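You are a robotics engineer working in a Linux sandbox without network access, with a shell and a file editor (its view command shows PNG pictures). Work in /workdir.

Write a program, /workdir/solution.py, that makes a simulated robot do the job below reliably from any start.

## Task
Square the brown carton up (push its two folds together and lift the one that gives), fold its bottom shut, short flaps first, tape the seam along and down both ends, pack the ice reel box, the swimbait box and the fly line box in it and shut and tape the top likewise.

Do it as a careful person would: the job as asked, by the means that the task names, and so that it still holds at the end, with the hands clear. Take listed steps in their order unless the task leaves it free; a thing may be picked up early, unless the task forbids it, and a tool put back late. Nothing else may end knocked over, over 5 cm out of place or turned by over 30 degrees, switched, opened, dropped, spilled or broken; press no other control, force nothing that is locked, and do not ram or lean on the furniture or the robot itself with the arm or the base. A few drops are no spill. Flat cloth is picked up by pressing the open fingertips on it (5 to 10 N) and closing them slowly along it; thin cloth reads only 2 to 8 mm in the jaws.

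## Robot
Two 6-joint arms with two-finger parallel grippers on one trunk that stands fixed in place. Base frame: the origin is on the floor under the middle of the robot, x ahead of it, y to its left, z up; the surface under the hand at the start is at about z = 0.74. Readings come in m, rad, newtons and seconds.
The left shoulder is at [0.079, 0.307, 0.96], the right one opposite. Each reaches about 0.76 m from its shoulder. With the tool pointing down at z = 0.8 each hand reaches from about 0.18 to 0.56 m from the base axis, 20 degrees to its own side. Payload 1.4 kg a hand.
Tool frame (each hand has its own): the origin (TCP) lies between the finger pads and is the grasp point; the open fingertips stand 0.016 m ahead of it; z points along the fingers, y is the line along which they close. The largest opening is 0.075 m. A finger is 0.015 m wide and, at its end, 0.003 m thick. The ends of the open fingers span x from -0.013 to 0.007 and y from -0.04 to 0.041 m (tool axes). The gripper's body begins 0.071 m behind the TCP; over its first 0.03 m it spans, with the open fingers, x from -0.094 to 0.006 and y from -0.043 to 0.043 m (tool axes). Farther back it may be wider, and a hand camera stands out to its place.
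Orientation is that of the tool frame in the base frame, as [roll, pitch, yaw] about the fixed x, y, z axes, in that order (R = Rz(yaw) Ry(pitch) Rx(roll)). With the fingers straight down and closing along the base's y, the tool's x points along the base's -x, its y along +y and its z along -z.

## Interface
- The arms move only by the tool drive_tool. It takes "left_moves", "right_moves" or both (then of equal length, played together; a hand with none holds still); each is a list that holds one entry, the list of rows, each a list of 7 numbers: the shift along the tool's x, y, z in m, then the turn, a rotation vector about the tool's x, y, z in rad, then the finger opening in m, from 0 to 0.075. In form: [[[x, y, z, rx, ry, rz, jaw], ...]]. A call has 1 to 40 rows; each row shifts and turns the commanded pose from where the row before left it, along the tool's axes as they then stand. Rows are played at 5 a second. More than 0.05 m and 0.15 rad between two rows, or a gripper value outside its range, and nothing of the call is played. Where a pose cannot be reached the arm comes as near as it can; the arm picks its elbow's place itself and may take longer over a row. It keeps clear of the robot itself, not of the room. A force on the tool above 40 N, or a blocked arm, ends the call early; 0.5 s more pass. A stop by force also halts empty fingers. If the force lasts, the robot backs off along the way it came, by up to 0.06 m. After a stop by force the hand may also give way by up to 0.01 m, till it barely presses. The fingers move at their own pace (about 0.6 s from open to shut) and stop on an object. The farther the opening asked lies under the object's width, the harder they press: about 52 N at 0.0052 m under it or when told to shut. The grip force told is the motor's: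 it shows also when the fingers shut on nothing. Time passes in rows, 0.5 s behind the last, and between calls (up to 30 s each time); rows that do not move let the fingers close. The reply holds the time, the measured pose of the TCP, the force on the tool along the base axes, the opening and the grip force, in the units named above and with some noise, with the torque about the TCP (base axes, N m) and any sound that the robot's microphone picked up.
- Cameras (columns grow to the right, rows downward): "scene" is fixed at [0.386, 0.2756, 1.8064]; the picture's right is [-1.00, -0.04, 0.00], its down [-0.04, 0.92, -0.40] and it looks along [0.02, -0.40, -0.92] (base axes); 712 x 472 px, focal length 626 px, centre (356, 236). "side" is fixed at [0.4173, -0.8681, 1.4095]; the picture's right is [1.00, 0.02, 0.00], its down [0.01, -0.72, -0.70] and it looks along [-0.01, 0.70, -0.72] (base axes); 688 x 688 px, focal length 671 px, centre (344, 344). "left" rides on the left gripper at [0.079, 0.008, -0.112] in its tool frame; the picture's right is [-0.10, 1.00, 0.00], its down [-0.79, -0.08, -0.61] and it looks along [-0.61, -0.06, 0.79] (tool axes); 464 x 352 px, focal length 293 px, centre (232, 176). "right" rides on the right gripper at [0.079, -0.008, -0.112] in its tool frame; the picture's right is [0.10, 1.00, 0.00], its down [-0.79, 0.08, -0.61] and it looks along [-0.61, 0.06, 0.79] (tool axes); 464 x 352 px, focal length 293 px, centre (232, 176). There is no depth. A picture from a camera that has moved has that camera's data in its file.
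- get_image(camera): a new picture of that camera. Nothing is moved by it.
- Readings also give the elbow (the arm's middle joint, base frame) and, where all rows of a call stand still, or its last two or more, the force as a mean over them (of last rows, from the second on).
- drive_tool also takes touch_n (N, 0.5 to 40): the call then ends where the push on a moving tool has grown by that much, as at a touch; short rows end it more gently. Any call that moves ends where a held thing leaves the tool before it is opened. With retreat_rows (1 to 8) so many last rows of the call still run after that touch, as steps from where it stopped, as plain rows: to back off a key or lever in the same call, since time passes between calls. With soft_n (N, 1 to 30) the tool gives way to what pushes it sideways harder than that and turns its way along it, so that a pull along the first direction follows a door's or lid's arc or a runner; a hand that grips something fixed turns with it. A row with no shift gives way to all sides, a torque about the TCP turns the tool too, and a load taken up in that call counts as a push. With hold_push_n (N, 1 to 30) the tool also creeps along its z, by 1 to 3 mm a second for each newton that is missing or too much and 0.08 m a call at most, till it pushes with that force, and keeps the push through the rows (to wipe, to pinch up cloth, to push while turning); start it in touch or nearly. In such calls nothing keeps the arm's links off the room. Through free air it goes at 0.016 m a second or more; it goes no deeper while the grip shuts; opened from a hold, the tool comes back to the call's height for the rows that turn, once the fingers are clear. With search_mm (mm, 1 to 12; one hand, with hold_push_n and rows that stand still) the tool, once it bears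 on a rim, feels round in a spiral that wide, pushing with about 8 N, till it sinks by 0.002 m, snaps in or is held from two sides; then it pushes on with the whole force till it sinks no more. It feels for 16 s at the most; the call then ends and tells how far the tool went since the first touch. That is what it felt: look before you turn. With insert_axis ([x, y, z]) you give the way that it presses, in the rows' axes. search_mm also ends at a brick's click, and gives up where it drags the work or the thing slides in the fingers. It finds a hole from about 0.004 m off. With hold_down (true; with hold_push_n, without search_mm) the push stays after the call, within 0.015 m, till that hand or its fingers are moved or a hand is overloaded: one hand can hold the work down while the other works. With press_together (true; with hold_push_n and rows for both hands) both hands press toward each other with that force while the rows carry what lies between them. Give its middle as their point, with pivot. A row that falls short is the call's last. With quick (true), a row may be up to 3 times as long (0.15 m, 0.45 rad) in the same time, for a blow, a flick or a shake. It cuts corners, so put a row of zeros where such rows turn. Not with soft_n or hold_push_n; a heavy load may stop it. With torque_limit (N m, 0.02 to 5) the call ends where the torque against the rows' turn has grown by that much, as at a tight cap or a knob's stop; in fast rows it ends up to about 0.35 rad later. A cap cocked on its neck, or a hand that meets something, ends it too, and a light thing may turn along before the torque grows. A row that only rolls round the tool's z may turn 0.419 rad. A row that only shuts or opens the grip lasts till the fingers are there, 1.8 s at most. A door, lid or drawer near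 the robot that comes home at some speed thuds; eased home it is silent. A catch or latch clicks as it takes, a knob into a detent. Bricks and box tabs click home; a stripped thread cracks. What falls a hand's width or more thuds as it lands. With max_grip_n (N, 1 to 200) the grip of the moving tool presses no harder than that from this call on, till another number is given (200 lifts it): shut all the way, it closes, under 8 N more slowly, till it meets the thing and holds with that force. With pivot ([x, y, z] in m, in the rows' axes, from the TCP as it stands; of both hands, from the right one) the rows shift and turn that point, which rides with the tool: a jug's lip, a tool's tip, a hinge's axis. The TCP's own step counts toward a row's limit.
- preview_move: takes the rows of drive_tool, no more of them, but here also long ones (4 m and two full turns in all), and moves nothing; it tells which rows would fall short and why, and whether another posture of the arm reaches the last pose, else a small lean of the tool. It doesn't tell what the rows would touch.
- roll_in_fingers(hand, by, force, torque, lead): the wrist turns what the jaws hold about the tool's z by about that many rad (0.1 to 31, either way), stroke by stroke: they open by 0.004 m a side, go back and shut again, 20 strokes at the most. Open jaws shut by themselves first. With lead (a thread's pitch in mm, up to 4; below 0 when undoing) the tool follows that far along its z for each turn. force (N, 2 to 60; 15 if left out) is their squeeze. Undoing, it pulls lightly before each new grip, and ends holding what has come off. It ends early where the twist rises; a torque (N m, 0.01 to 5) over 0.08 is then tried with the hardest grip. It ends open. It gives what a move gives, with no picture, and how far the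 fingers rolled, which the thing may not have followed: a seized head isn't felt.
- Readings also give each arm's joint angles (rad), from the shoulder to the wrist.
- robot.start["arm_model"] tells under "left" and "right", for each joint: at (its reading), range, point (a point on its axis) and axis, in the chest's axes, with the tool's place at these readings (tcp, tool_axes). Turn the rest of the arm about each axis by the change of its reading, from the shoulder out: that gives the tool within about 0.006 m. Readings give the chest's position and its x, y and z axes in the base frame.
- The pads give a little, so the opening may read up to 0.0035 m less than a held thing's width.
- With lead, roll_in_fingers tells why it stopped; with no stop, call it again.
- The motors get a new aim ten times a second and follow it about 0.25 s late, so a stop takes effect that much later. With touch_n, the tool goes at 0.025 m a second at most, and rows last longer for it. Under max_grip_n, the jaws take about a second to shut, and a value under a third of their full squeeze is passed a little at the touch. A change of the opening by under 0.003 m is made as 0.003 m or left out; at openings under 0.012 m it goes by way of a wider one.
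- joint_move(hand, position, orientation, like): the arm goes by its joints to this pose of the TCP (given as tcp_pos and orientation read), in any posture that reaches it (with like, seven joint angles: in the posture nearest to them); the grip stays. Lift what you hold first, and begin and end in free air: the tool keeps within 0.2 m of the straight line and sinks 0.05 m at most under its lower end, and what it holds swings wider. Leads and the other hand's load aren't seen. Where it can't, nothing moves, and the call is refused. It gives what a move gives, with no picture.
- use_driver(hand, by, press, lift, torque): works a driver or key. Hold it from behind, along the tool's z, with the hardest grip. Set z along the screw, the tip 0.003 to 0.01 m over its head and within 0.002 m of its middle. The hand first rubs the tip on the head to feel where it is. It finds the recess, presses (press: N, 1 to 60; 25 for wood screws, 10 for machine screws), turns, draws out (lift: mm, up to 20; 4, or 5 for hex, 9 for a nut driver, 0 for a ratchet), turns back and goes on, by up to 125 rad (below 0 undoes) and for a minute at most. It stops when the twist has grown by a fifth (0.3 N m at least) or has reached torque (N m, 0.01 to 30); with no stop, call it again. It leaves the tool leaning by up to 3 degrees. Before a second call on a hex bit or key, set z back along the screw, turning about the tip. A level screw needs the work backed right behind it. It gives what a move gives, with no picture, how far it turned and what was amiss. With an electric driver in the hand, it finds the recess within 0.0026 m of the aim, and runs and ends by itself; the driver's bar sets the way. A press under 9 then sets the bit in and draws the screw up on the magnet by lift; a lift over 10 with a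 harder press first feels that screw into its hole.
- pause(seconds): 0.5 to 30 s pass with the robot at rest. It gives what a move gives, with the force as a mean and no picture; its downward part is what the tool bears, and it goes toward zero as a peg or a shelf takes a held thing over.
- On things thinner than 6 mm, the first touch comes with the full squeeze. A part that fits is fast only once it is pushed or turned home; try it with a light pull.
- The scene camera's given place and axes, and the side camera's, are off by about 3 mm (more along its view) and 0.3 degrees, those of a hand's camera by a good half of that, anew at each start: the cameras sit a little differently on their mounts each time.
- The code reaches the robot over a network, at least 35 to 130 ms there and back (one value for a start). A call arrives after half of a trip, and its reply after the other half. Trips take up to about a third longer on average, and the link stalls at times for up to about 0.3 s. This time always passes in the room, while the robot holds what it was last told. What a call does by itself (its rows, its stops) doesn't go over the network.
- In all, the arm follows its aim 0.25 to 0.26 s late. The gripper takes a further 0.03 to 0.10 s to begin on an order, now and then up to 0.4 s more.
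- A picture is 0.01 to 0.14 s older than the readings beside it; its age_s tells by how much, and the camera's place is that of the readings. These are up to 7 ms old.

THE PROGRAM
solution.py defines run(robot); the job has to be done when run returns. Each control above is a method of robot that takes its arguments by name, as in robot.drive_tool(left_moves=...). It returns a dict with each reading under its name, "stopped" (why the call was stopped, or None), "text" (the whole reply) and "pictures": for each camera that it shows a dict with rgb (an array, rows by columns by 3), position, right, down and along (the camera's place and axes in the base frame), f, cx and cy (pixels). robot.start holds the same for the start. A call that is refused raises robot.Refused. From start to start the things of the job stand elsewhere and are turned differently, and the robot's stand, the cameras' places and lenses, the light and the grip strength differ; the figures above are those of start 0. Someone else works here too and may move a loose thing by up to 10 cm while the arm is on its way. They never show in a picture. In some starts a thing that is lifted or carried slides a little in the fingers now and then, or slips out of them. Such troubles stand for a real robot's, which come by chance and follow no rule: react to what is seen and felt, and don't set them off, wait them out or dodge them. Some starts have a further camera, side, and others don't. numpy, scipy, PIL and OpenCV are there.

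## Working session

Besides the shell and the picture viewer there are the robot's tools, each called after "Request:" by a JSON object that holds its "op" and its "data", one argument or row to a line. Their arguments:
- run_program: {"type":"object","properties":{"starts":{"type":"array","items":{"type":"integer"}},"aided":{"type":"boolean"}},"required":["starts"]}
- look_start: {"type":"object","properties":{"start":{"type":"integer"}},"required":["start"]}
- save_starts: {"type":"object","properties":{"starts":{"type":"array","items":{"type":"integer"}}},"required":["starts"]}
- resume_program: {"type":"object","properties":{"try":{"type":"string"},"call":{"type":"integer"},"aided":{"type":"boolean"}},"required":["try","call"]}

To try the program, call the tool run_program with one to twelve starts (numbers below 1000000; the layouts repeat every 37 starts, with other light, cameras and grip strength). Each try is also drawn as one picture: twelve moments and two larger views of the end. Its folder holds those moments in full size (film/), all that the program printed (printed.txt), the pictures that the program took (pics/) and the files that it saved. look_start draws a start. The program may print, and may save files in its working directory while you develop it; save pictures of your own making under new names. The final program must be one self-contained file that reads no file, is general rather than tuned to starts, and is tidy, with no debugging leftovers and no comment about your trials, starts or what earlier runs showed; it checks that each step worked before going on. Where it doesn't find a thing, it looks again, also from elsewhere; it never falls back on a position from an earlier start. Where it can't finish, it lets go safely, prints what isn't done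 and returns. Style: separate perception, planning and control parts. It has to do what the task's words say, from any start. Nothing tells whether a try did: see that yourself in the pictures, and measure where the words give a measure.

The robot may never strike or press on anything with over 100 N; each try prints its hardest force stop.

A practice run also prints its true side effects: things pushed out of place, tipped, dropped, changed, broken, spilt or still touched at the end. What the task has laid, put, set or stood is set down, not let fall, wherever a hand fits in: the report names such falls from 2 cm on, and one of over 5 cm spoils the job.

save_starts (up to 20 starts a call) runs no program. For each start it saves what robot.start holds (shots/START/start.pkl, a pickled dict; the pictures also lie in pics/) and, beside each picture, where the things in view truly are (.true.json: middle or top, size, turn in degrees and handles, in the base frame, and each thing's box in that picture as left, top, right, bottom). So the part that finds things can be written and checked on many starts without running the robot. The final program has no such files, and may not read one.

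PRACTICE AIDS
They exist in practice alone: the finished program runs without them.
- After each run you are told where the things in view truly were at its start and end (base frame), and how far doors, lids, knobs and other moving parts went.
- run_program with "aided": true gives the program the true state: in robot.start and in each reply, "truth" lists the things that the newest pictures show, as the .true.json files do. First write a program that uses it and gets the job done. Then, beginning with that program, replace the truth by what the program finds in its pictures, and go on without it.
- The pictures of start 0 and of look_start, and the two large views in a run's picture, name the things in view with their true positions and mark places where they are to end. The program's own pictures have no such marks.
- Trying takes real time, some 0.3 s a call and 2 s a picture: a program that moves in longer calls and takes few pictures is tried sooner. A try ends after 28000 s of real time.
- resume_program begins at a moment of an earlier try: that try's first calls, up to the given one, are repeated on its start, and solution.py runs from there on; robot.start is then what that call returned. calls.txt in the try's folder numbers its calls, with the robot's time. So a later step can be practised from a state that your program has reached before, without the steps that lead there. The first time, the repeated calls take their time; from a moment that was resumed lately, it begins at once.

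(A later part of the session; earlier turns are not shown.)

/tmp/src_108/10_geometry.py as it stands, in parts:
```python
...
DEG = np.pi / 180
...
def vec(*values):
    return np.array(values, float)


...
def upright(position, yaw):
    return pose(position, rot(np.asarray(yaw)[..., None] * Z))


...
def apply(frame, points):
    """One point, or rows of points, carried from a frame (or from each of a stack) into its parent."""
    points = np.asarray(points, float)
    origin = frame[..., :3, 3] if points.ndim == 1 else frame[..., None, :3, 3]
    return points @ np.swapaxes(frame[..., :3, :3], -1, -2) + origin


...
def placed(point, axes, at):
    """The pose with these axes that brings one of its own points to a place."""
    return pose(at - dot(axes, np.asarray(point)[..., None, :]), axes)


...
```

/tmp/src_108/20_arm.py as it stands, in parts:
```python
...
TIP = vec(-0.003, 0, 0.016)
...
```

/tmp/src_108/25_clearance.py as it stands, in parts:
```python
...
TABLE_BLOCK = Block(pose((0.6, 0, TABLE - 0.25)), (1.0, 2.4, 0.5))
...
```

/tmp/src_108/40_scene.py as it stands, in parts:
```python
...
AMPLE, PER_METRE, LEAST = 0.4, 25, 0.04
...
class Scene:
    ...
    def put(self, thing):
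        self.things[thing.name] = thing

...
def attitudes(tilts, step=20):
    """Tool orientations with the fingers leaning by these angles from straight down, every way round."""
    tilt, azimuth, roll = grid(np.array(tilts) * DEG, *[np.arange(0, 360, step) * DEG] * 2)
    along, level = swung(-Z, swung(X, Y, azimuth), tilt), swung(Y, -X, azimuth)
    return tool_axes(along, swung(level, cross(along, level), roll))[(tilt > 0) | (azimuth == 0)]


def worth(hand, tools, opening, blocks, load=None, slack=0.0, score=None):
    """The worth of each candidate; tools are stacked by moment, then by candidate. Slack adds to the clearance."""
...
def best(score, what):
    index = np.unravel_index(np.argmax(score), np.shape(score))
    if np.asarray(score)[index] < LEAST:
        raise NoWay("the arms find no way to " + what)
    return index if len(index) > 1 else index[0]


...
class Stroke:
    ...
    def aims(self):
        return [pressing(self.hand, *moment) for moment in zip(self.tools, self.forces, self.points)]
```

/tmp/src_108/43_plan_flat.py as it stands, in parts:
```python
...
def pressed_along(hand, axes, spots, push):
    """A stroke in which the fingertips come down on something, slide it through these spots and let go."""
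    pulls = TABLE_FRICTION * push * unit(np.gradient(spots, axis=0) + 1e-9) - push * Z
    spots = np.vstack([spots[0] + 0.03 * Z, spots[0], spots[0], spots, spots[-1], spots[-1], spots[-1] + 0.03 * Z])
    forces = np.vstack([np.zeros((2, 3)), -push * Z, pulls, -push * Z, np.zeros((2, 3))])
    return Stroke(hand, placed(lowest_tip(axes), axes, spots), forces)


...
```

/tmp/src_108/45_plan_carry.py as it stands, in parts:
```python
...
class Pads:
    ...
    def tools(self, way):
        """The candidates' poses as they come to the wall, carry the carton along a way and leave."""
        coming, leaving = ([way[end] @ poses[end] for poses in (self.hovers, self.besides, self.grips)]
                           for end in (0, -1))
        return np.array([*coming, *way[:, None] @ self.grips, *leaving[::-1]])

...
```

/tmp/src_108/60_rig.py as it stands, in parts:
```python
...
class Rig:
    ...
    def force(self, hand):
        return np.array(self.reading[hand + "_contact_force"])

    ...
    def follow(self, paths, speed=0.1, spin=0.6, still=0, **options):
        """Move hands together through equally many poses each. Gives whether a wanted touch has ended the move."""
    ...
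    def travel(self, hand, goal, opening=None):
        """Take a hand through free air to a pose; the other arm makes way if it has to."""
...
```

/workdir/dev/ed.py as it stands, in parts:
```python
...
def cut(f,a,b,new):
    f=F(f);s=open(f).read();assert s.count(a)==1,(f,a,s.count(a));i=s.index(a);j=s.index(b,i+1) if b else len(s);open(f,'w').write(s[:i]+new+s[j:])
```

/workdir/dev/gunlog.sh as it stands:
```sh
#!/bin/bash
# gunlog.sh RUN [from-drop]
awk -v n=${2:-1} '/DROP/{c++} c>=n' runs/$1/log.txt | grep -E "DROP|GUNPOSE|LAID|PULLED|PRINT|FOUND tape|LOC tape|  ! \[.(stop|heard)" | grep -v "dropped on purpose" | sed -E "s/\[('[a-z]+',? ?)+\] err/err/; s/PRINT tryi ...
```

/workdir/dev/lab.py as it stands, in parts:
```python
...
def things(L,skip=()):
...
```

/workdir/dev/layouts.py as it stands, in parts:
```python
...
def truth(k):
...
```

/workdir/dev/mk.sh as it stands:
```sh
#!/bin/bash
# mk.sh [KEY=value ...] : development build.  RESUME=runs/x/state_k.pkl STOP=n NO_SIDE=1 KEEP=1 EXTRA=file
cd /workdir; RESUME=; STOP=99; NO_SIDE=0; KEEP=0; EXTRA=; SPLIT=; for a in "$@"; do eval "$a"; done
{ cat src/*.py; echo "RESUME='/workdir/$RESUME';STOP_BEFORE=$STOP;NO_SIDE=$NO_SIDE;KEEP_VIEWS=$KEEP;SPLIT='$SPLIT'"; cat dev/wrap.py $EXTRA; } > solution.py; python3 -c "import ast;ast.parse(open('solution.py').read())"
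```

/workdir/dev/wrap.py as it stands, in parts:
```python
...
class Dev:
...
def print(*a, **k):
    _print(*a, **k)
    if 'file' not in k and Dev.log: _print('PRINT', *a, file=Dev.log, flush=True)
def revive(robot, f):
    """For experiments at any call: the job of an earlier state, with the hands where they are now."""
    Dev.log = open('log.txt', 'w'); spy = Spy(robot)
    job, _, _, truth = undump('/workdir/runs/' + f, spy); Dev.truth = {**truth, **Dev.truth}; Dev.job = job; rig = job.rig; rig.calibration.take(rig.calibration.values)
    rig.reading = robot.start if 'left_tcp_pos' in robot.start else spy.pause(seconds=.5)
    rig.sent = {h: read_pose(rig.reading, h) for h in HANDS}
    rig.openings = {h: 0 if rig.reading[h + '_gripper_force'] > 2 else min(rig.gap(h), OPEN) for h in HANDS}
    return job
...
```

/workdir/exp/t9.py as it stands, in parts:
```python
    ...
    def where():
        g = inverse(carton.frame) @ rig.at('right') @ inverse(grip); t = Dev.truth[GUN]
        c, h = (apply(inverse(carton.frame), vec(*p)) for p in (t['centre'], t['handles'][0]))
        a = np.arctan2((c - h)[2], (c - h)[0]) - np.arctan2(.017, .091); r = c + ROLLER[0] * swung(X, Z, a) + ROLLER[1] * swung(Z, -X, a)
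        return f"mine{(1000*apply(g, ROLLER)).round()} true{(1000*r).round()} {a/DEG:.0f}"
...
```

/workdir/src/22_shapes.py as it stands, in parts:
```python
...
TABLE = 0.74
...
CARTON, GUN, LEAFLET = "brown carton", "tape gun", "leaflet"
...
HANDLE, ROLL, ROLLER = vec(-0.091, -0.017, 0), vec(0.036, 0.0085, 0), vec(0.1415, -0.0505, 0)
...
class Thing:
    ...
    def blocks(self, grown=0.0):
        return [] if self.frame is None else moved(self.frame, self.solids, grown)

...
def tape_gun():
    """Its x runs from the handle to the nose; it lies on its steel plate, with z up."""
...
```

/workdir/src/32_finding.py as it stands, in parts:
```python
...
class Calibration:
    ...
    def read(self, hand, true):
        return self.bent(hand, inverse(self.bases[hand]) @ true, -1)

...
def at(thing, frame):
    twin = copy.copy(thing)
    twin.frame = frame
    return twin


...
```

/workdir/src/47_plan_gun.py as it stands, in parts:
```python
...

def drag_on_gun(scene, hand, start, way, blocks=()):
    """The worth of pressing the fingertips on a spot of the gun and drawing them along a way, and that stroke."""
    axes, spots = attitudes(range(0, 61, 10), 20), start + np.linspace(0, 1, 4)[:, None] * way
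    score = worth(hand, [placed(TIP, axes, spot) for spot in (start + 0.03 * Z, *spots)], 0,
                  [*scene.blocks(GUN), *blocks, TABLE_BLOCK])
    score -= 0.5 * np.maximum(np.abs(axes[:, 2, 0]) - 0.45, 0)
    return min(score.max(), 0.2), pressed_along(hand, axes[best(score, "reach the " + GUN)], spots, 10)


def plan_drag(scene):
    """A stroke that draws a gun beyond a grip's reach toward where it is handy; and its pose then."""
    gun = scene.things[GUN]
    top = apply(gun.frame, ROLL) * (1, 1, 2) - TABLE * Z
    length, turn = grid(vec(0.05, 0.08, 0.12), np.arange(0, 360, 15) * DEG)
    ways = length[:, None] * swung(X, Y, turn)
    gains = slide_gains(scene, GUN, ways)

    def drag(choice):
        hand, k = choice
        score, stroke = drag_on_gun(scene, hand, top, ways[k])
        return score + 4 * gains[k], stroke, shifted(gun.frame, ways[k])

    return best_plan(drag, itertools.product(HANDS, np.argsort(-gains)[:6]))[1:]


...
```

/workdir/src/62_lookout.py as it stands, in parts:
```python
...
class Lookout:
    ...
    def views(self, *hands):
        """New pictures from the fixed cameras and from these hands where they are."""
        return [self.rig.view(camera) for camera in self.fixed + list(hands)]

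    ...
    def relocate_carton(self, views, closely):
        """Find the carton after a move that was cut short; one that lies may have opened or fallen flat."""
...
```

Request:
{"op": "resume_program", "data": {
  "try": "109_start316",
  "call": 338,
  "aided": true
}}

```text
start 316: the program ran to its end; ended at 601 s after 24 calls; force stops 0; side effects: none; picture: runs/112_start316/film.png
truly, at the start (base frame, m): brown carton middle [0.45, -0.042, 0.742], turned -69.0 degrees; ice reel box middle [0.36, 0.321, 0.76], turned 58.0 degrees; brown carton inside top [0.409, -0.058, 0.818], turned -69.0 degrees; swimbait box middle [0.4, 0.188, 0.755], turned 105.0 degrees; fly line box middle [0.543, 0.208, 0.757], turned 125.0 degrees; brown carton left bottom flap middle [0.358, -0.04, 0.748], turned to 0.0 degrees (shut 90.0, open 0.0); brown carton front bottom flap middle [0.367, -0.074, 0.742], turned to 0.0 degrees (shut 90.0, open 0.0); brown carton left wall middle [0.438, -0.009, 0.748], turned to 2.0 degrees (shut 90.0, open 0.0); brown carton back bottom flap middle [0.421, -0.214, 0.751], turned to 0.0 degrees (shut 90.0, open 0.0); brown carton left top flap middle [0.517, 0.021, 0.748], turned to 0.0 degrees (shut 90.0, open 0.0); brown carton right bottom flap middle [0.438, -0.245, 0.744], turned to -0.0 degrees (shut 90.0, open 0.0); brown carton front top flap middle [0.533, -0.01, 0.742], turned to 0.0 degrees (shut 90.0, open 0.0); brown carton back wall middle [0.504, -0.182, 0.751], turned to 178.0 degrees (shut 90.0, open 0.0); brown carton right wall middle [0.517, -0.215, 0.744], turned to 2.0 degrees (shut 90.0, open 0.0); brown carton back top flap middle [0.587, -0.15, 0.751], turned to 0.0 degrees (shut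 90.0, open 0.0); brown carton right top flap middle [0.596, -0.184, 0.744], turned to -0.0 degrees (shut 90.0, open 0.0)
truly, at the end (base frame, m): brown carton middle [0.485, -0.135, 0.866], turned 136.0 degrees; ice reel box middle [0.36, 0.321, 0.76], turned 58.0 degrees; swimbait box middle [0.445, 0.424, 0.755], turned 165.0 degrees; fly line box middle [0.543, 0.208, 0.757], turned 125.0 degrees; brown carton right bottom flap middle [0.376, -0.138, 0.915], turned to 88.1 degrees (shut 90.0, open 0.0); brown carton right wall middle [0.35, -0.11, 0.866], turned to 88.3 degrees (shut 90.0, open 0.0); red tape gun middle [0.633, -0.435, 0.769], turned 101.0 degrees; brown carton back bottom flap middle [0.393, -0.223, 0.944], turned to 45.2 degrees (shut 90.0, open 0.0); brown carton front bottom flap middle [0.466, -0.155, 0.943], turned to 46.5 degrees (shut 90.0, open 0.0); brown carton back wall middle [0.374, -0.242, 0.866], turned to 91.7 degrees (shut 90.0, open 0.0); brown carton right top flap middle [0.35, -0.11, 0.782], turned to -0.0 degrees (shut 90.0, open 0.0); brown carton left wall middle [0.51, -0.267, 0.866], turned to 88.3 degrees (shut 90.0, open 0.0); brown carton left top flap middle [0.51, -0.267, 0.782], turned to 0.0 degrees (shut 90.0, open 0.0); brown carton left bottom flap middle [0.483, -0.239, 0.914], turned to 89.1 degrees (shut 90.0, open 0.0); brown carton back top flap middle [0.375, -0.242, 0.778], turned to 0.5 degrees (shut 90.0, open 0.0); brown carton front top flap middle [0.485, -0.136, 0.778], turned to 1.0 degrees (shut 90.0, open 0.0)
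truly, parts that move: brown carton left bottom flap turns from 90 (shut) to 0 (open) degrees: 0 at the start, 0 to 89.1 on the way, 89.1 at the end; brown carton front bottom flap turns from 90 (shut) to 0 (open) degrees: 0 at the start, 0 to 46.5 on the way, 46.5 at the end; brown carton left wall turns from 90 (shut) to 0 (open) degrees: 2 at the start, 2 to 88.3 on the way, 88.3 at the end; brown carton back bottom flap turns from 90 (shut) to 0 (open) degrees: 0 at the start, 0 to 45.2 on the way, 45.2 at the end; brown carton left top flap turns from 90 (shut) to 0 (open) degrees: 0 at the start, 0 to 0 on the way, 0 at the end; brown carton right bottom flap turns from 90 (shut) to 0 (open) degrees: -0 at the start, -0 to 88.1 on the way, 88.1 at the end; brown carton front top flap turns from 90 (shut) to 0 (open) degrees: 0 at the start, 0 to 1 on the way, 1 at the end; brown carton back wall turns from 90 (shut) to 0 (open) degrees: 178 at the start, 91.7 to 178 on the way, 91.7 at the end
10 axes z [ 0.766  0.    -0.643] x [-0.643 -0.    -0.766] y [-0.  1. -0.]
0 tip [ 0.713 -0.387  0.836] F [-0.7 -0.2  0.9]
1 tip [ 0.712 -0.387  0.806] F [ 0.  -0.7  0.3]
2 tip [ 0.708 -0.386  0.796] F [-0.8  0.  10. ]
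   gun [0.717, -0.424, 0.769] 95.0
3 tip [ 0.705 -0.39   0.794] F [ 0.8  0.5 12.8]
4 tip [ 0.666 -0.398  0.79 ] F [4.2 1.2 8.6]
   gun [0.704, -0.425, 0.772] 96.0
5 tip [ 0.627 -0.405  0.79 ] F [4.4 0.7 9.2]
6 tip [ 0.588 -0.413  0.791] F [4.4 0.8 8.6]
7 tip [ 0.589 -0.411  0.792] F [1.7 0.  7.4]
8 tip [ 0.595 -0.413  0.802] F [-1.2  0.4 -0.4]
9 tip [ 0.596 -0.414  0.832] F [-0.4  0.  -0.1]
   gun [0.633, -0.435, 0.769] 101.0
```

```bash
cd /workdir && cat > exp/d3.py <<'E'
def run(robot):
    job = revive(robot, '109_start316/state_7.pkl'); rig, scene = job.rig, job.scene
    scene.put(at(tape_gun(), upright(vec(0.713, -0.423, 0.769), 94 * DEG)))
    job.lookout.relocate_carton(job.lookout.views(), False)
    A = attitudes(range(0, 66, 5), 5)
    for tilt, xz in ((60, -.87), (60, -.5), (50, -.77), (50, -.5), (50, 0), (40, 0), (40, -.45), (40, -.64), (30, 0), (30, -.5)):
        t = Dev.truth[GUN]; scene.put(at(tape_gun(), upright(vec(*t['centre']), t['yaw'] * DEG)))
        gun = scene.things[GUN]; top = apply(gun.frame, ROLL) * (1, 1, 2) - TABLE * Z
        spots = top + np.linspace(0, 1, 4)[:, None] * vec(-0.02, 0, 0)
        axes = A[(np.abs(-A[:, 2, 2] - np.cos(tilt * DEG)) < 0.01) & (np.abs(A[:, 2, 0] - xz) < 0.04)]
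        score = worth('right', [placed(TIP, axes, s) for s in (top + 0.03 * Z, *spots)], 0, [*scene.blocks(GUN), TABLE_BLOCK])
        if score.max() < LEAST: print(tilt, xz, 'no'); continue
        stroke = pressed_along('right', axes[score.argmax()], spots, 12)
        rig.travel('right', stroke.tools[0], 0); aims = stroke.aims()
        rig.follow({'right': aims[:7]}, 0.05, still=2); F = rig.force('right')
        rig.follow({'right': aims[7:]}, 0.05); job.lookout.views('right')
        print(tilt, xz, axes[score.argmax()][2].round(2), 'F', F, 'moved', (1000 * np.subtract(Dev.truth[GUN]['centre'], t['centre'])).round(), Dev.truth[GUN]['yaw'])
E
bash dev/mk.sh EXTRA=exp/d3.py
```

```text
(no output)
```

Request:
{"op": "resume_program", "data": {
  "try": "109_start316",
  "call": 338,
  "aided": true
}}

```text
start 316: the program crashed; ended at 650 s after 46 calls; force stops 0; side effects: none; picture: runs/113_start316/film.png
truly, at the start (base frame, m): brown carton middle [0.45, -0.042, 0.742], turned -69.0 degrees; ice reel box middle [0.36, 0.321, 0.76], turned 58.0 degrees; brown carton inside top [0.409, -0.058, 0.818], turned -69.0 degrees; swimbait box middle [0.4, 0.188, 0.755], turned 105.0 degrees; fly line box middle [0.543, 0.208, 0.757], turned 125.0 degrees; brown carton left bottom flap middle [0.358, -0.04, 0.748], turned to 0.0 degrees (shut 90.0, open 0.0); brown carton front bottom flap middle [0.367, -0.074, 0.742], turned to 0.0 degrees (shut 90.0, open 0.0); brown carton left wall middle [0.438, -0.009, 0.748], turned to 2.0 degrees (shut 90.0, open 0.0); brown carton back bottom flap middle [0.421, -0.214, 0.751], turned to 0.0 degrees (shut 90.0, open 0.0); brown carton left top flap middle [0.517, 0.021, 0.748], turned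 to 0.0 degrees (shut 90.0, open 0.0); brown carton right bottom flap middle [0.438, -0.245, 0.744], turned to -0.0 degrees (shut 90.0, open 0.0); brown carton front top flap middle [0.533, -0.01, 0.742], turned to 0.0 degrees (shut 90.0, open 0.0); brown carton back wall middle [0.504, -0.182, 0.751], turned to 178.0 degrees (shut 90.0, open 0.0); brown carton right wall middle [0.517, -0.215, 0.744], turned to 2.0 degrees (shut 90.0, open 0.0); brown carton back top flap middle [0.587, -0.15, 0.751], turned to 0.0 degrees (shut 90.0, open 0.0); brown carton right top flap middle [0.596, -0.184, 0.744], turned to -0.0 degrees (shut 90.0, open 0.0)
truly, at the end (base frame, m): brown carton middle [0.485, -0.135, 0.866], turned 136.0 degrees; ice reel box middle [0.36, 0.321, 0.76], turned 58.0 degrees; swimbait box middle [0.445, 0.424, 0.755], turned 165.0 degrees; fly line box middle [0.543, 0.208, 0.757], turned 125.0 degrees; red tape gun middle [0.715, -0.422, 0.769], turned 96.0 degrees; brown carton right bottom flap middle [0.376, -0.138, 0.915], turned to 88.1 degrees (shut 90.0, open 0.0); brown carton right wall middle [0.35, -0.11, 0.866], turned to 88.3 degrees (shut 90.0, open 0.0); brown carton back bottom flap middle [0.393, -0.223, 0.944], turned to 45.2 degrees (shut 90.0, open 0.0); brown carton front bottom flap middle [0.466, -0.155, 0.943], turned to 46.5 degrees (shut 90.0, open 0.0); brown carton back wall middle [0.374, -0.242, 0.866], turned to 91.7 degrees (shut 90.0, open 0.0); brown carton right top flap middle [0.35, -0.11, 0.782], turned to -0.0 degrees (shut 90.0, open 0.0); brown carton left wall middle [0.51, -0.267, 0.866], turned to 88.3 degrees (shut 90.0, open 0.0); brown carton left top flap middle [0.51, -0.267, 0.782], turned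 to 0.0 degrees (shut 90.0, open 0.0); brown carton left bottom flap middle [0.483, -0.239, 0.914], turned to 89.1 degrees (shut 90.0, open 0.0); brown carton back top flap middle [0.375, -0.242, 0.778], turned to 0.5 degrees (shut 90.0, open 0.0); brown carton front top flap middle [0.485, -0.136, 0.778], turned to 1.0 degrees (shut 90.0, open 0.0)
truly, parts that move: brown carton left bottom flap turns from 90 (shut) to 0 (open) degrees: 0 at the start, 0 to 89.1 on the way, 89.1 at the end; brown carton front bottom flap turns from 90 (shut) to 0 (open) degrees: 0 at the start, 0 to 46.5 on the way, 46.5 at the end; brown carton left wall turns from 90 (shut) to 0 (open) degrees: 2 at the start, 2 to 88.3 on the way, 88.3 at the end; brown carton back bottom flap turns from 90 (shut) to 0 (open) degrees: 0 at the start, 0 to 45.2 on the way, 45.2 at the end; brown carton left top flap turns from 90 (shut) to 0 (open) degrees: 0 at the start, 0 to 0 on the way, 0 at the end; brown carton right bottom flap turns from 90 (shut) to 0 (open) degrees: -0 at the start, -0 to 88.1 on the way, 88.1 at the end; brown carton front top flap turns from 90 (shut) to 0 (open) degrees: 0 at the start, 0 to 1 on the way, 1 at the end; brown carton back wall turns from 90 (shut) to 0 (open) degrees: 178 at the start, 91.7 to 178 on the way, 91.7 at the end
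60 -0.87 [-0.85  0.15 -0.5 ] F [-0.2  0.5 15.1] moved [0. 0. 0.] 95.0
60 -0.5 [-0.5   0.71 -0.5 ] F [ 0.4 -0.6 15.4] moved [0. 0. 0.] 95.0
50 -0.77 [-0.74 -0.2  -0.64] F [-2.4  0.5 19. ] moved [0. 0. 0.] 95.0
50 -0.5 [-0.49  0.59 -0.64] F [ 0.5 -0.6 15.2] moved [0. 0. 0.] 96.0
50 0 [-0.    0.77 -0.64] F [ 4.   0.4 12.8] moved [5. 1. 0.] 95.0
40 0 [-0.    0.64 -0.77] F [ 4.3 -0.7 13. ] moved [-3.  0.  0.] 96.0
40 -0.45 [-0.41 -0.49 -0.77] F [ 3.8 -0.6 13.4] moved [-4.  1.  0.] 96.0
Traceback (most recent call last):
  File "solution.py", line 3542, in run
    rig.travel('right', stroke.tools[0], 0); aims = stroke.aims()
    ~~~~~~~~~~^^^^^^^^^^^^^^^^^^^^^^^^^^^^^
  File "solution.py", line 2500, in travel
    self.follow({hand: thinned(self.at(hand), path, speed * ROW_TIME, spin * ROW_TIME)}, speed, spin, still=1)
    ~~~~~~~~~~~^^^^^^^^^^^^^^^^^^^^^^^^^^^^^^^^^^^^^^^^^^^^^^^^^^^^^^^^^^^^^^^^^^^^^^^^^^^^^^^^^^^^^^^^^^^^^^^
  File "solution.py", line 3411, in f
    if who not in SPLIT.split(',') or n < 4 or 'travel' in caller(): return _follow(s, paths, *a, **k)
                                                                            ~~~~~~~^^^^^^^^^^^^^^^^^^^
  File "solution.py", line 3376, in f
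    r = old(s, *a, **k); after(s, r, *a, **k); return r
  File "solution.py", line 2426, in follow
    raise Mishap(trouble)
<run_path>.Mishap: right hand out of reach, approached as far as the arm can: row 12 (row 12: the arm is stretched; short by 0.013 m and 0.017 rad)
```

```bash
cd /workdir && for d in runs/10[2-4]_* runs/109_*; do grep -q PULLED $d/log.txt 2>/dev/null || continue; echo "== $d"; grep -E "GUNPOSE|PULLED" $d/log.txt | sed -E 's/\[\[.*//; s/GUNPOSE //' | awk '/PULLED/{print a " => " b " | " $0; next} {a=b; b=$0}' | cut -c1-190 | head -5; done
```

```text
== runs/104_start1
[32 62s] over 0 pitch 0 [0.464, -0.546, 0.769] 10.0 0  => [346 664s] over 2 pitch 4 [0.48, -0.624, 0.767] 165.0 176  | [357 691s] PULLED tape gun
[374 718s] over -1 pitch 21 [0.532, -0.481, 0.789] -90.0 90  => [390 745s] over 0 pitch 0 [0.519, -0.539, 0.774] -104.0 5  | [422 789s] PULLED tape gun
[466 854s] over -1 pitch -47 [0.572, -0.383, 0.827] 108.0 90  => [499 904s] over 0 pitch 0 [0.518, -0.546, 0.773] -106.0 4  | [548 974s] PULLED tape gun
[499 904s] over 0 pitch 0 [0.518, -0.546, 0.773] -106.0 4  => [576 1016s] over 2 pitch 4 [0.59, -0.429, 0.767] 148.0 176  | [588 1043s] PULLED tape gun
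[604 1066s] over -1 pitch 21 [0.522, -0.471, 0.789] -82.0 90  => [620 1092s] over 0 pitch 0 [0.521, -0.543, 0.774] -102.0 4  | [651 1136s] PULLED tape gun
== runs/104_start13
[32 79s] over 0 pitch 0 [0.364, -0.546, 0.769] 10.0 0  => [404 718s] over 2 pitch 4 [0.472, -0.631, 0.767] 132.0 176  | [416 739s] PULLED tape gun
[523 901s] over -1 pitch 21 [0.565, -0.493, 0.789] 136.0 90  => [535 924s] over 2 pitch 4 [0.429, -0.508, 0.767] 59.0 176  | [535 924s] PULLED tape gun
[535 924s] over 2 pitch 4 [0.429, -0.508, 0.767] 59.0 176  => [552 953s] over -1 pitch 21 [0.484, -0.549, 0.789] -65.0 90  | [563 973s] PULLED tape gun
[646 1111s] over -1 pitch 21 [0.53, -0.628, 0.789] 100.0 90  => [657 1137s] over 2 pitch 4 [0.415, -0.565, 0.767] 45.0 176  | [657 1137s] PULLED tape gun
== runs/104_start21
[339 557s] over -1 pitch 21 [0.6, -0.549, 0.789] 97.0 90  => [350 579s] over 2 pitch 4 [0.549, -0.54, 0.767] 89.0 176  | [350 579s] PULLED tape gun
[339 557s] over -1 pitch 21 [0.6, -0.549, 0.789] 97.0 90  => [350 579s] over 2 pitch 4 [0.549, -0.54, 0.767] 89.0 176  | [363 603s] PULLED tape gun
== runs/104_start26
[335 587s] over -1 pitch 21 [0.524, -0.622, 0.789] 96.0 90  => [347 610s] over 2 pitch 4 [0.416, -0.572, 0.767] 33.0 176  | [347 610s] PULLED tape gun
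== runs/104_start29
[32 62s] over 0 pitch 0 [0.514, -0.596, 0.769] 10.0 0  => [318 543s] over 0 pitch 0 [0.746, -0.448, 0.769] 119.0 0  | [330 564s] PULLED tape gun
[32 62s] over 0 pitch 0 [0.514, -0.596, 0.769] 10.0 0  => [318 543s] over 0 pitch 0 [0.746, -0.448, 0.769] 119.0 0  | [342 582s] PULLED tape gun
== runs/104_start32
[302 528s] over -1 pitch 21 [0.578, -0.603, 0.789] 96.0 90  => [313 552s] over 2 pitch 4 [0.499, -0.571, 0.767] 55.0 176  | [313 552s] PULLED tape gun
[349 611s] over 0 pitch 0 [0.513, -0.593, 0.774] -78.0 4  => [411 701s] over -1 pitch 21 [0.574, -0.497, 0.789] 103.0 90  | [424 724s] PULLED tape gun
[411 701s] over -1 pitch 21 [0.574, -0.497, 0.789] 103.0 90  => [436 744s] over 2 pitch 4 [0.508, -0.5, 0.767] 101.0 176  | [436 744s] PULLED tape gun
[535 893s] over -1 pitch 21 [0.536, -0.663, 0.789] 101.0 90  => [548 918s] over 2 pitch 4 [0.413, -0.608, 0.767] 69.0 176  | [548 918s] PULLED tape gun
[606 1006s] over 0 pitch 0 [0.509, -0.607, 0.769] -80.0 0  => [648 1066s] over -1 pitch 21 [0.463, -0.63, 0.789] 98.0 90  | [660 1091s] PULLED tape gun
== runs/104_start34
[32 62s] over 0 pitch 0 [0.514, -0.546, 0.769] 10.0 0  => [301 524s] over 0 pitch 0 [0.691, -0.363, 0.769] 121.0 0  | [329 562s] PULLED tape gun
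[32 62s] over 0 pitch 0 [0.514, -0.546, 0.769] 10.0 0  => [301 524s] over 0 pitch 0 [0.691, -0.363, 0.769] 121.0 0  | [340 579s] PULLED tape gun
[383 640s] over 0 pitch 0 [0.571, -0.39, 1.028] 151.0 83  => [410 684s] over 0 pitch 0 [0.744, -0.569, 0.769] 110.0 0  | [422 704s] PULLED tape gun
[410 684s] over 0 pitch 0 [0.744, -0.569, 0.769] 110.0 0  => [438 740s] over -1 pitch -47 [0.53, -0.618, 0.817] 77.0 90  | [438 740s] PULLED tape gun
== runs/104_start4
[36 69s] over 0 pitch 0 [0.414, -0.596, 0.769] 10.0 0  => [414 718s] over 0 pitch 0 [0.699, -0.494, 0.769] 118.0 0  | [427 738s] PULLED tape gun
[36 69s] over 0 pitch 0 [0.414, -0.596, 0.769] 10.0 0  => [414 718s] over 0 pitch 0 [0.699, -0.494, 0.769] 118.0 0  | [438 752s] PULLED tape gun
[566 938s] over -1 pitch 21 [0.647, -0.518, 0.789] 118.0 90  => [577 966s] over 2 pitch 4 [0.528, -0.499, 0.767] 51.0 176  | [577 966s] PULLED tape gun
[618 1027s] over 0 pitch 0 [0.531, -0.423, 0.769] -15.0 0  => [661 1084s] over 0 pitch 0 [0.626, -0.508, 0.769] 112.0 0  | [672 1103s] PULLED tape gun
== runs/109_start312
[335 536s] over 2 pitch 4 [0.581, -0.667, 0.768] 168.0 174  => [345 555s] over 2 pitch 4 [0.524, -0.574, 0.769] 168.0 180  | [345 555s] PULLED tape gun right to (0.515,-0.560,0.770,168) 2
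[345 555s] over 2 pitch 4 [0.524, -0.574, 0.769] 168.0 180  => [355 570s] over 2 pitch 4 [0.488, -0.551, 0.767] 126.0 176  | [355 570s] PULLED tape gun right to (0.512,-0.524,0.770,168) 2
[388 620s] over -1 pitch 21 [0.533, -0.55, 0.789] -46.0 90  => [398 637s] over 0 pitch 0 [0.494, -0.581, 0.769] -51.0 0  | [398 637s] PULLED tape gun right to (0.475,-0.606,0.769,-67) 0
[446 706s] over -1 pitch 22 [0.706, -0.575, 0.789] 122.0 90  => [457 724s] over 0 pitch 0 [0.731, -0.531, 0.769] 143.0 0  | [457 724s] PULLED tape gun right to (0.763,-0.526,0.769,104) 0
[457 724s] over 0 pitch 0 [0.731, -0.531, 0.769] 143.0 0  => [466 740s] over 0 pitch 0 [0.668, -0.535, 0.769] 119.0 0  | [466 740s] PULLED tape gun right to (0.611,-0.499,0.769,143) 0
== runs/109_start313
[415 707s] over 0 pitch 0 [0.664, -0.454, 0.792] 95.0 51  => [424 727s] over -1 pitch 21 [0.645, -0.466, 0.789] 105.0 90  | [424 727s] PULLED tape gun right to (0.543,-0.485,0.769,101) 0
[424 727s] over -1 pitch 21 [0.645, -0.466, 0.789] 105.0 90  => [433 748s] over 2 pitch 4 [0.597, -0.474, 0.767] 100.0 176  | [433 748s] PULLED tape gun right to (0.528,-0.495,0.790,106) -1
[433 748s] over 2 pitch 4 [0.597, -0.474, 0.767] 100.0 176  => [442 767s] over 2 pitch 4 [0.567, -0.499, 0.767] -178.0 176  | [442 767s] PULLED tape gun right to (0.510,-0.554,0.770,101) 2
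[442 767s] over 2 pitch 4 [0.567, -0.499, 0.767] -178.0 176  => [451 783s] over 2 pitch 4 [0.447, -0.497, 0.769] -177.0 180  | [451 783s] PULLED tape gun right to (0.442,-0.495,0.770,-178) 2
[468 817s] over -1 pitch 21 [0.411, -0.473, 0.789] -23.0 90  => [477 830s] over 0 pitch 0 [0.388, -0.522, 0.769] -28.0 0  | [477 830s] PULLED tape gun right to (0.381,-0.545,0.769,-44) 0
== runs/109_start314
[328 569s] over 0 pitch 0 [0.69, -0.504, 0.769] 100.0 0  => [350 604s] over 0 pitch 0 [0.599, -0.488, 0.769] 119.0 0  | [350 604s] PULLED tape gun right to (0.558,-0.499,0.769,100) 0
[350 604s] over 0 pitch 0 [0.599, -0.488, 0.769] 119.0 0  => [365 632s] over 0 pitch 0 [0.514, -0.486, 0.769] 139.0 0  | [365 632s] PULLED tape gun right to (0.483,-0.520,0.769,119) 0
[439 740s] over -1 pitch 17 [0.4, -0.468, 0.789] -46.0 90  => [448 752s] over 2 pitch 4 [0.348, -0.517, 0.769] -62.0 0  | [448 752s] PULLED tape gun right to (0.344,-0.524,0.769,-65) 0
== runs/109_start315
[392 676s] over 2 pitch 4 [0.789, -0.408, 0.769] 117.0 0  => [419 719s] over 0 pitch 0 [0.679, -0.433, 0.769] 117.0 0  | [419 719s] PULLED tape gun right to (0.673,-0.432,0.770,127) 2
[419 719s] over 0 pitch 0 [0.679, -0.433, 0.769] 117.0 0  => [428 735s] over 0 pitch 0 [0.587, -0.451, 0.769] 126.0 0  | [428 735s] PULLED tape gun right to (0.558,-0.467,0.769,115) 0
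[494 830s] over -1 pitch 24 [0.641, -0.512, 0.789] 130.0 90  => [500 850s] over 0 pitch 0 [0.687, -0.482, 0.769] 130.0 0  | [500 850s] PULLED tape gun right to (0.691,-0.459,0.769,110) 0
[500 850s] over 0 pitch 0 [0.687, -0.482, 0.769] 130.0 0  => [509 866s] over 0 pitch 0 [0.575, -0.479, 0.769] 130.0 0  | [509 866s] PULLED tape gun right to (0.562,-0.485,0.769,130) 0
[562 945s] over 0 pitch 0 [0.745, -0.361, 0.769] 143.0 0  => [573 965s] over 0 pitch 0 [0.661, -0.388, 0.769] 162.0 0  | [573 965s] PULLED tape gun right to (0.636,-0.424,0.769,141) 0
== runs/109_start316
[320 547s] over 0 pitch 0 [0.717, -0.424, 0.769] 95.0 0  => [346 588s] over 0 pitch 0 [0.716, -0.425, 0.769] 96.0 0  | [346 588s] PULLED tape gun right to (0.597,-0.456,0.769,94) 0
[346 588s] over 0 pitch 0 [0.716, -0.425, 0.769] 96.0 0  => [355 604s] over 0 pitch 0 [0.715, -0.425, 0.769] 96.0 0  | [355 604s] PULLED tape gun right to (0.598,-0.454,0.769,95) 0
[355 604s] over 0 pitch 0 [0.715, -0.425, 0.769] 96.0 0  => [364 620s] over 0 pitch 0 [0.714, -0.425, 0.769] 96.0 0  | [364 620s] PULLED tape gun right to (0.596,-0.455,0.769,95) 0
[364 620s] over 0 pitch 0 [0.714, -0.425, 0.769] 96.0 0  => [373 636s] over 0 pitch 0 [0.711, -0.426, 0.769] 97.0 0  | [373 636s] PULLED tape gun right to (0.596,-0.455,0.769,96) 0
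[373 636s] over 0 pitch 0 [0.711, -0.426, 0.769] 97.0 0  => [382 652s] over 0 pitch 0 [0.707, -0.427, 0.769] 97.0 0  | [382 652s] PULLED tape gun right to (0.593,-0.456,0.769,96) 0
== runs/109_start317
[328 558s] over 0 pitch 0 [0.732, -0.393, 0.769] 107.0 0  => [353 600s] over 0 pitch 0 [0.639, -0.413, 0.769] 119.0 0  | [353 600s] PULLED tape gun right to (0.618,-0.423,0.769,106) 0
[353 600s] over 0 pitch 0 [0.639, -0.413, 0.769] 119.0 0  => [362 615s] over 0 pitch 0 [0.554, -0.467, 0.769] 130.0 0  | [362 615s] PULLED tape gun right to (0.538,-0.472,0.769,119) 0
[409 678s] over 0 pitch 0 [0.561, -0.535, 0.769] 92.0 0  => [419 696s] over 0 pitch 0 [0.452, -0.5, 0.769] 92.0 0  | [419 696s] PULLED tape gun right to (0.444,-0.505,0.769,92) 0
[466 759s] over -1 pitch 21 [0.682, -0.511, 0.789] 151.0 90  => [477 782s] over -1 pitch 21 [0.708, -0.508, 0.789] 163.0 90  | [477 782s] PULLED tape gun right to (0.561,-0.513,0.790,153) -1
[477 782s] over -1 pitch 21 [0.708, -0.508, 0.789] 163.0 90  => [486 805s] over -1 pitch 21 [0.738, -0.511, 0.789] 166.0 90  | [486 805s] PULLED tape gun right to (0.587,-0.510,0.789,164) -1
== runs/109_start318
[390 631s] over 0 pitch 0 [0.656, -0.447, 0.769] 140.0 0  => [400 648s] over 0 pitch 0 [0.578, -0.53, 0.769] 140.0 0  | [400 648s] PULLED tape gun right to (0.571,-0.534,0.769,141) 0
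[400 648s] over 0 pitch 0 [0.578, -0.53, 0.769] 140.0 0  => [411 668s] over 0 pitch 0 [0.472, -0.498, 0.769] 140.0 0  | [411 668s] PULLED tape gun right to (0.463,-0.499,0.769,141) 0
[485 787s] over -1 pitch 22 [0.67, -0.563, 0.789] 122.0 90  => [494 808s] over 2 pitch 4 [0.571, -0.554, 0.767] 80.0 176  | [494 808s] PULLED tape gun right to (0.552,-0.533,0.789,123) -1
[494 808s] over 2 pitch 4 [0.571, -0.554, 0.767] 80.0 176  => [503 827s] over 2 pitch 4 [0.458, -0.52, 0.767] 80.0 175  | [503 827s] PULLED tape gun right to (0.453,-0.518,0.770,81) 2
[503 827s] over 2 pitch 4 [0.458, -0.52, 0.767] 80.0 175  => [542 887s] over 2 pitch 4 [0.407, -0.305, 0.767] -17.0 176  | [542 887s] PULLED tape gun right to (0.352,-0.414,0.778,-36) 0
== runs/109_start319
[344 563s] over 0 pitch 0 [0.607, -0.489, 0.769] 113.0 0  => [355 584s] over 0 pitch 0 [0.495, -0.488, 0.769] 113.0 0  | [355 584s] PULLED tape gun right to (0.488,-0.485,0.769,113) 0
[405 652s] over 0 pitch 0 [0.693, -0.358, 0.769] 101.0 0  => [433 693s] over 0 pitch 0 [0.596, -0.373, 0.769] 123.0 0  | [433 693s] PULLED tape gun right to (0.579,-0.387,0.769,101) 0
[433 693s] over 0 pitch 0 [0.596, -0.373, 0.769] 123.0 0  => [442 706s] over 0 pitch 0 [0.572, -0.492, 0.769] 125.0 0  | [442 706s] PULLED tape gun right to (0.567,-0.485,0.769,122) 0
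[442 706s] over 0 pitch 0 [0.572, -0.492, 0.769] 125.0 0  => [452 725s] over 0 pitch 0 [0.464, -0.522, 0.769] 124.0 0  | [452 725s] PULLED tape gun right to (0.459,-0.518,0.769,124) 0
[503 795s] over 0 pitch 0 [0.714, -0.414, 0.769] 102.0 0  => [513 814s] over 0 pitch 0 [0.71, -0.415, 0.769] 102.0 0  | [513 814s] PULLED tape gun right to (0.598,-0.439,0.769,102) 0
== runs/109_start320
[358 592s] over 0 pitch 0 [0.621, -0.418, 0.769] -112.0 0  => [383 634s] over 0 pitch 0 [0.513, -0.446, 0.769] -113.0 0  | [383 634s] PULLED tape gun right to (0.504,-0.450,0.769,-112) 0
[496 792s] over 2 pitch 4 [0.542, -0.551, 0.767] 145.0 176  => [521 835s] over 2 pitch 4 [0.439, -0.499, 0.767] 143.0 176  | [521 835s] PULLED tape gun right to (0.431,-0.486,0.770,144) 2
[521 835s] over 2 pitch 4 [0.439, -0.499, 0.767] 143.0 176  => [561 900s] over -1 pitch 23 [0.412, -0.407, 0.789] -36.0 90  | [561 900s] PULLED tape gun right to (0.351,-0.463,0.778,-56) 0
[561 900s] over -1 pitch 23 [0.412, -0.407, 0.789] -36.0 90  => [570 913s] over 0 pitch 0 [0.364, -0.458, 0.769] -51.0 0  | [570 913s] PULLED tape gun right to (0.371,-0.471,0.769,-56) 0
== runs/109_start321
[339 547s] over -1 pitch 19 [0.71, -0.393, 0.789] 157.0 90  => [350 571s] over 2 pitch 4 [0.58, -0.446, 0.767] 69.0 176  | [350 571s] PULLED tape gun right to (0.595,-0.425,0.791,158) -1
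[369 601s] over -1 pitch 20 [0.529, -0.483, 0.789] -48.0 90  => [379 616s] over 0 pitch 0 [0.457, -0.533, 0.769] -57.0 0  | [379 616s] PULLED tape gun right to (0.476,-0.541,0.769,-68) 0
[429 692s] over -1 pitch -48 [0.658, -0.344, 0.827] 168.0 90  => [439 716s] over -1 pitch -48 [0.597, -0.456, 0.827] 170.0 90  | [439 716s] PULLED tape gun right to (0.592,-0.450,0.827,171) 
```

```bash
cd /workdir && python3 - <<'E'
exec(open('dev/ed.py').read())
cut('47','def drag_on_gun','def plan_drag','''def drag_on_gun(scene, hand, start, way, blocks=()):
    """The worth of pressing the fingertips on a spot of the gun and drawing them along a way, and that stroke.

    Fingers that lean far, and more so toward their edge, slide on their smooth backs.
    """
    axes, spots = attitudes(range(0, 61, 10), 20), start + np.linspace(0, 1, 4)[:, None] * way
    score = worth(hand, [placed(TIP, axes, spot) for spot in (start + 0.03 * Z, *spots)], 0,
                  [*scene.blocks(GUN), *blocks, TABLE_BLOCK])
    holds = np.minimum(-axes[:, 2, 2], 0.87) - 0.5 * np.maximum(np.abs(axes[:, 2, 0]) - 0.45, 0)
    rating = np.where(score > LEAST, np.minimum(score, 0.2) + holds, 0)
    return rating.max(), pressed_along(hand, axes[best(rating, "reach the " + GUN)], spots, 10)


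''')
E
sed -n 44,60p src/47_plan_gun.py; sed -n 96,125p src/40_scene.py; bash dev/gunlog.sh 109_start314 3 200 | tail -12
```

```text
def drag_on_gun(scene, hand, start, way, blocks=()):
    """The worth of pressing the fingertips on a spot of the gun and drawing them along a way, and that stroke.

    Fingers that lean far, and more so toward their edge, slide on their smooth backs.
    """
    axes, spots = attitudes(range(0, 61, 10), 20), start + np.linspace(0, 1, 4)[:, None] * way
    score = worth(hand, [placed(TIP, axes, spot) for spot in (start + 0.03 * Z, *spots)], 0,
                  [*scene.blocks(GUN), *blocks, TABLE_BLOCK])
    holds = np.minimum(-axes[:, 2, 2], 0.87) - 0.5 * np.maximum(np.abs(axes[:, 2, 0]) - 0.45, 0)
    rating = np.where(score > LEAST, np.minimum(score, 0.2) + holds, 0)
    return rating.max(), pressed_along(hand, axes[best(rating, "reach the " + GUN)], spots, 10)


def plan_drag(scene):
    """A stroke that draws a gun beyond a grip's reach toward where it is handy; and its pose then."""
def best(score, what):
    index = np.unravel_index(np.argmax(score), np.shape(score))
    if np.asarray(score)[index] < LEAST:
        raise NoWay("the arms find no way to " + what)
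    return index if len(index) > 1 else index[0]


def some(places, what):
    if not len(places):
        raise NoWay("there is no place " + what)
    return places


def best_plan(planner, choices):
    """The best plan that a planner makes for any of these choices. A plan begins with its worth."""
    plans, failure = [], None
    for choice in choices:
        try:
            plans.append(planner(choice))
        except Mishap as mishap:
            failure = mishap
    if not plans:
        raise failure
    return max(plans, key=lambda plan: plan[0])


def planned_worth(planner, *arguments):
    """The worth of what a planner makes of its task; zero where it finds no way."""
    try:
        return planner(*arguments)[0]
[493 825s] DROP 3 33/34  0.0
PRINT FAILED 7 taping the bottom Stuck('the is nowhere to be seen') search:2620<f:3376<f:3376<find_anew:2664<recover:2856<achieve:2810
```

```bash
cd /workdir && awk '/DROP/{c++} c>=3' runs/109_start314/log.txt | cut -c1-210 | head -60; ls runs/109_start314/pics | tail -14
```

```text
[493 825s] DROP 3 33/34  0.0
PRINT trying again: dropped on purpose
[494 826s] withdraw:2526 | l[0.283 0.365 0.961] e[0. 2. 1.] 0.4d F[-1.  0. -2.] g0 | r[ 0.562 -0.303  1.111] e[ 0. -0. -0.] 0.0d F[-1.  1. -0.] g0 w87 b 89? 89 47 46 t 0 -0 2 1 @0.471,-0.136,0.866 y140 t90
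[495 828s] clear_hands:2828>travel | l[0.267 0.444 1.04 ] e[ 1.  3. -0.] 0.8d F[ 0.  0. -1.] g0 
[496 831s] clear_hands:2828>travel | r[ 0.306 -0.35   1.12 ] e[ 2. -1.  0.] 1.0d F[0. 1. 0.] g0 
[498 831s]    fit brown carton 205 254 0.81
[498 831s] LOC brown carton (0.417,-0.193,0.867,-40) ['sc', 'si'] err[-2.6  0.1  1. ] +0.2d lean-2.4 up[90. 94. 47. 43.]  w87 b 89 89 47 46 t 0 -0 2 1 @0.471,-0.136,0.866 y140 t90
[501 831s]    fit brown carton 266 323 0.82
[501 831s]    fit brown carton 266 323 0.82
[502 837s] look_on_flaps:2705>travel | r[ 0.415 -0.258  1.07 ] e[-0.  0. -2.] 1.0d F[-0.  1. -0.] g0 
[504 840s] look_on_flaps:2705>travel | l[0.314 0.018 0.954] e[-1.  4. -3.] 0.7d F[-0.  0. -0.] g0 
[505 841s] look_on_flaps:2705>travel | l[0.315 0.015 0.956] e[ 1.  0. -1.] 0.4d F[-1.  0.  0.] g0 
[508 841s]    fit brown carton 465 589 0.79
[508 841s]    fit brown carton 465 589 0.79
[508 841s] LOC brown carton (0.417,-0.194,0.867,-40) ['ri', 'le', 'sc', 'si'] err[-2.1 -0.7  1. ] -0.1d lean-2.4 up[90. 94. 46. 45.]  w87 b 89 89 47 46 t 0 -0 2 1 @0.471,-0.136,0.866 y140 t90
[508 841s] FLAPS (0.417,-0.194,0.867,-40) err[-2.2 -0.7  1. ] -0.1d lean-2.4 up[90. 94. 46. 46.]  w87 b 89 89 47 46 t 0 -0 2 1 @0.471,-0.136,0.866 y140 t90
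[509 845s] look_over_boxes:2628>travel | l[0.358 0.264 0.963] e[ 1. -0. -0.] 0.5d F[-0.  0. -1.] g0 
[510 845s]    find tape gun 11 32 0.34 3
[511 849s] search:2615>travel | l[0.269 0.439 1.041] e[ 3. -3.  1.] 0.7d F[1. 1. 0.] g0 
[512 850s] search:2615>travel | l[0.265 0.442 1.04 ] e[-1.  0.  0.] 0.2d F[ 0. -0.  1.] g0 
[513 854s] search:2615>travel | r[ 0.305 -0.349  1.119] e[ 1.  0. -1.] 0.7d F[-1.  0. -1.] g0 
[515 854s]    find tape gun 3 6 0.50 3
[515 854s]    find tape gun 3 6 0.50 2
[516 860s] look_over:2567>travel | r[ 0.266 -0.408  0.978] e[ 1. -2. -1.] 0.8d F[ 0.  0. -0.] g0 
[517 860s]    MOVED tape gun [0.646, -0.467, 0.767] 174.0 -> [0.647, -0.477, 0.767] 173.0 174
[517 860s]    find tape gun 15 21 0.71 4
[517 860s]    find tape gun 15 21 0.71 3
[518 866s] look_over:2567>travel | r[ 0.389 -0.482  0.852] e[ 3.  1. -0.] 0.4d F[-0.  0.  0.] g0 
[519 866s]    find tape gun 15 25 0.60 5
[519 866s]    find tape gun 15 25 0.60 4
[520 874s]    MOVED tape gun [0.648, -0.477, 0.767] 172.0 -> [0.648, -0.481, 0.767] 172.0 176
[520 874s] look_over:2567>travel | l[0.291 0.309 0.939] e[-2.  4.  1.] 0.6d F[0. 0. 0.] g0 
[521 875s] look_over:2567>travel | l[0.293 0.305 0.938] e[-0.  0. -0.] 0.3d F[0. 0. 0.] g0 
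[522 875s]    find tape gun 23 82 0.28 6
[522 875s]    find tape gun 23 82 0.28 5
[523 883s] look_over:2567>travel | l[0.429 0.17  0.901] e[-2. -2. -3.] 0.7d F[1. 0. 0.] g0 
[524 883s]    find tape gun 23 82 0.28 7
[524 883s]    find tape gun 23 82 0.28 6
[525 894s]    MOVED tape gun [0.649, -0.485, 0.767] 172.0 -> [0.649, -0.489, 0.767] 171.0 175
[525 894s] look_over:2567>travel | r[ 0.356 -0.425  0.863] e[ 1. -2. -2.] 0.5d F[ 1. -0. -0.] g0 
[526 894s]    find tape gun 23 82 0.28 8
[526 894s]    find tape gun 23 82 0.28 7
[527 905s] look_over:2567>travel | l[0.312 0.335 0.862] e[-1. -3. -2.] 0.5d F[ 1.  1. -1.] g0 
[528 905s]    find tape gun 23 86 0.27 9
[528 905s]    find tape gun 23 86 0.27 8
[529 916s] look_over:2567>travel | r[ 0.238 -0.405  1.041] e[-0.  0. -2.] 0.7d F[ 1.  1. -1.] g0 
[530 916s]    find tape gun 21 124 0.17 10
[530 916s]    find tape gun 21 124 0.17 9
[531 929s] look_over:2567>travel | l[0.291 0.373 0.945] e[ 1. -2. -2.] 0.8d F[-1.  0. -1.] g0 
[532 929s]    find tape gun 21 124 0.17 11
[532 929s]    find tape gun 21 124 0.17 10
[533 943s]    MOVED tape gun [0.65, -0.493, 0.768] 171.0 -> [0.653, -0.505, 0.767] 169.0 176
[533 943s] look_over:2567>travel | r[ 0.347 -0.489  0.929] e[ 1.  1. -2.] 0.9d F[ 1. -0.  1.] g0 
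[534 943s]    find tape gun 20 166 0.12 12
[534 943s]    find tape gun 20 166 0.12 11
[535 958s]    MOVED tape gun [0.652, -0.507, 0.768] 169.0 -> [0.653, -0.512, 0.767] 168.0 175
[535 958s] look_over:2567>travel | r[ 0.494 -0.451  0.812] e[ 1.  3. -1.] 0.4d F[-0.  1.  1.] g0 
[536 958s]    find tape gun 16 265 0.06 13
[536 958s]    find tape gun 16 265 0.06 12
PRINT FAILED 7 taping the bottom Stuck('the tape gun is nowhere to be seen') search:2620<f:3376<f:3376<find_anew:2664<recover:2856<achieve:2810
545_left.json
545_left.png
547_right.json
547_right.png
550_left.json
550_left.png
552_right.json
552_right.png
554_left.json
554_left.png
556_right.json
556_right.png
559_right.json
559_right.png
```

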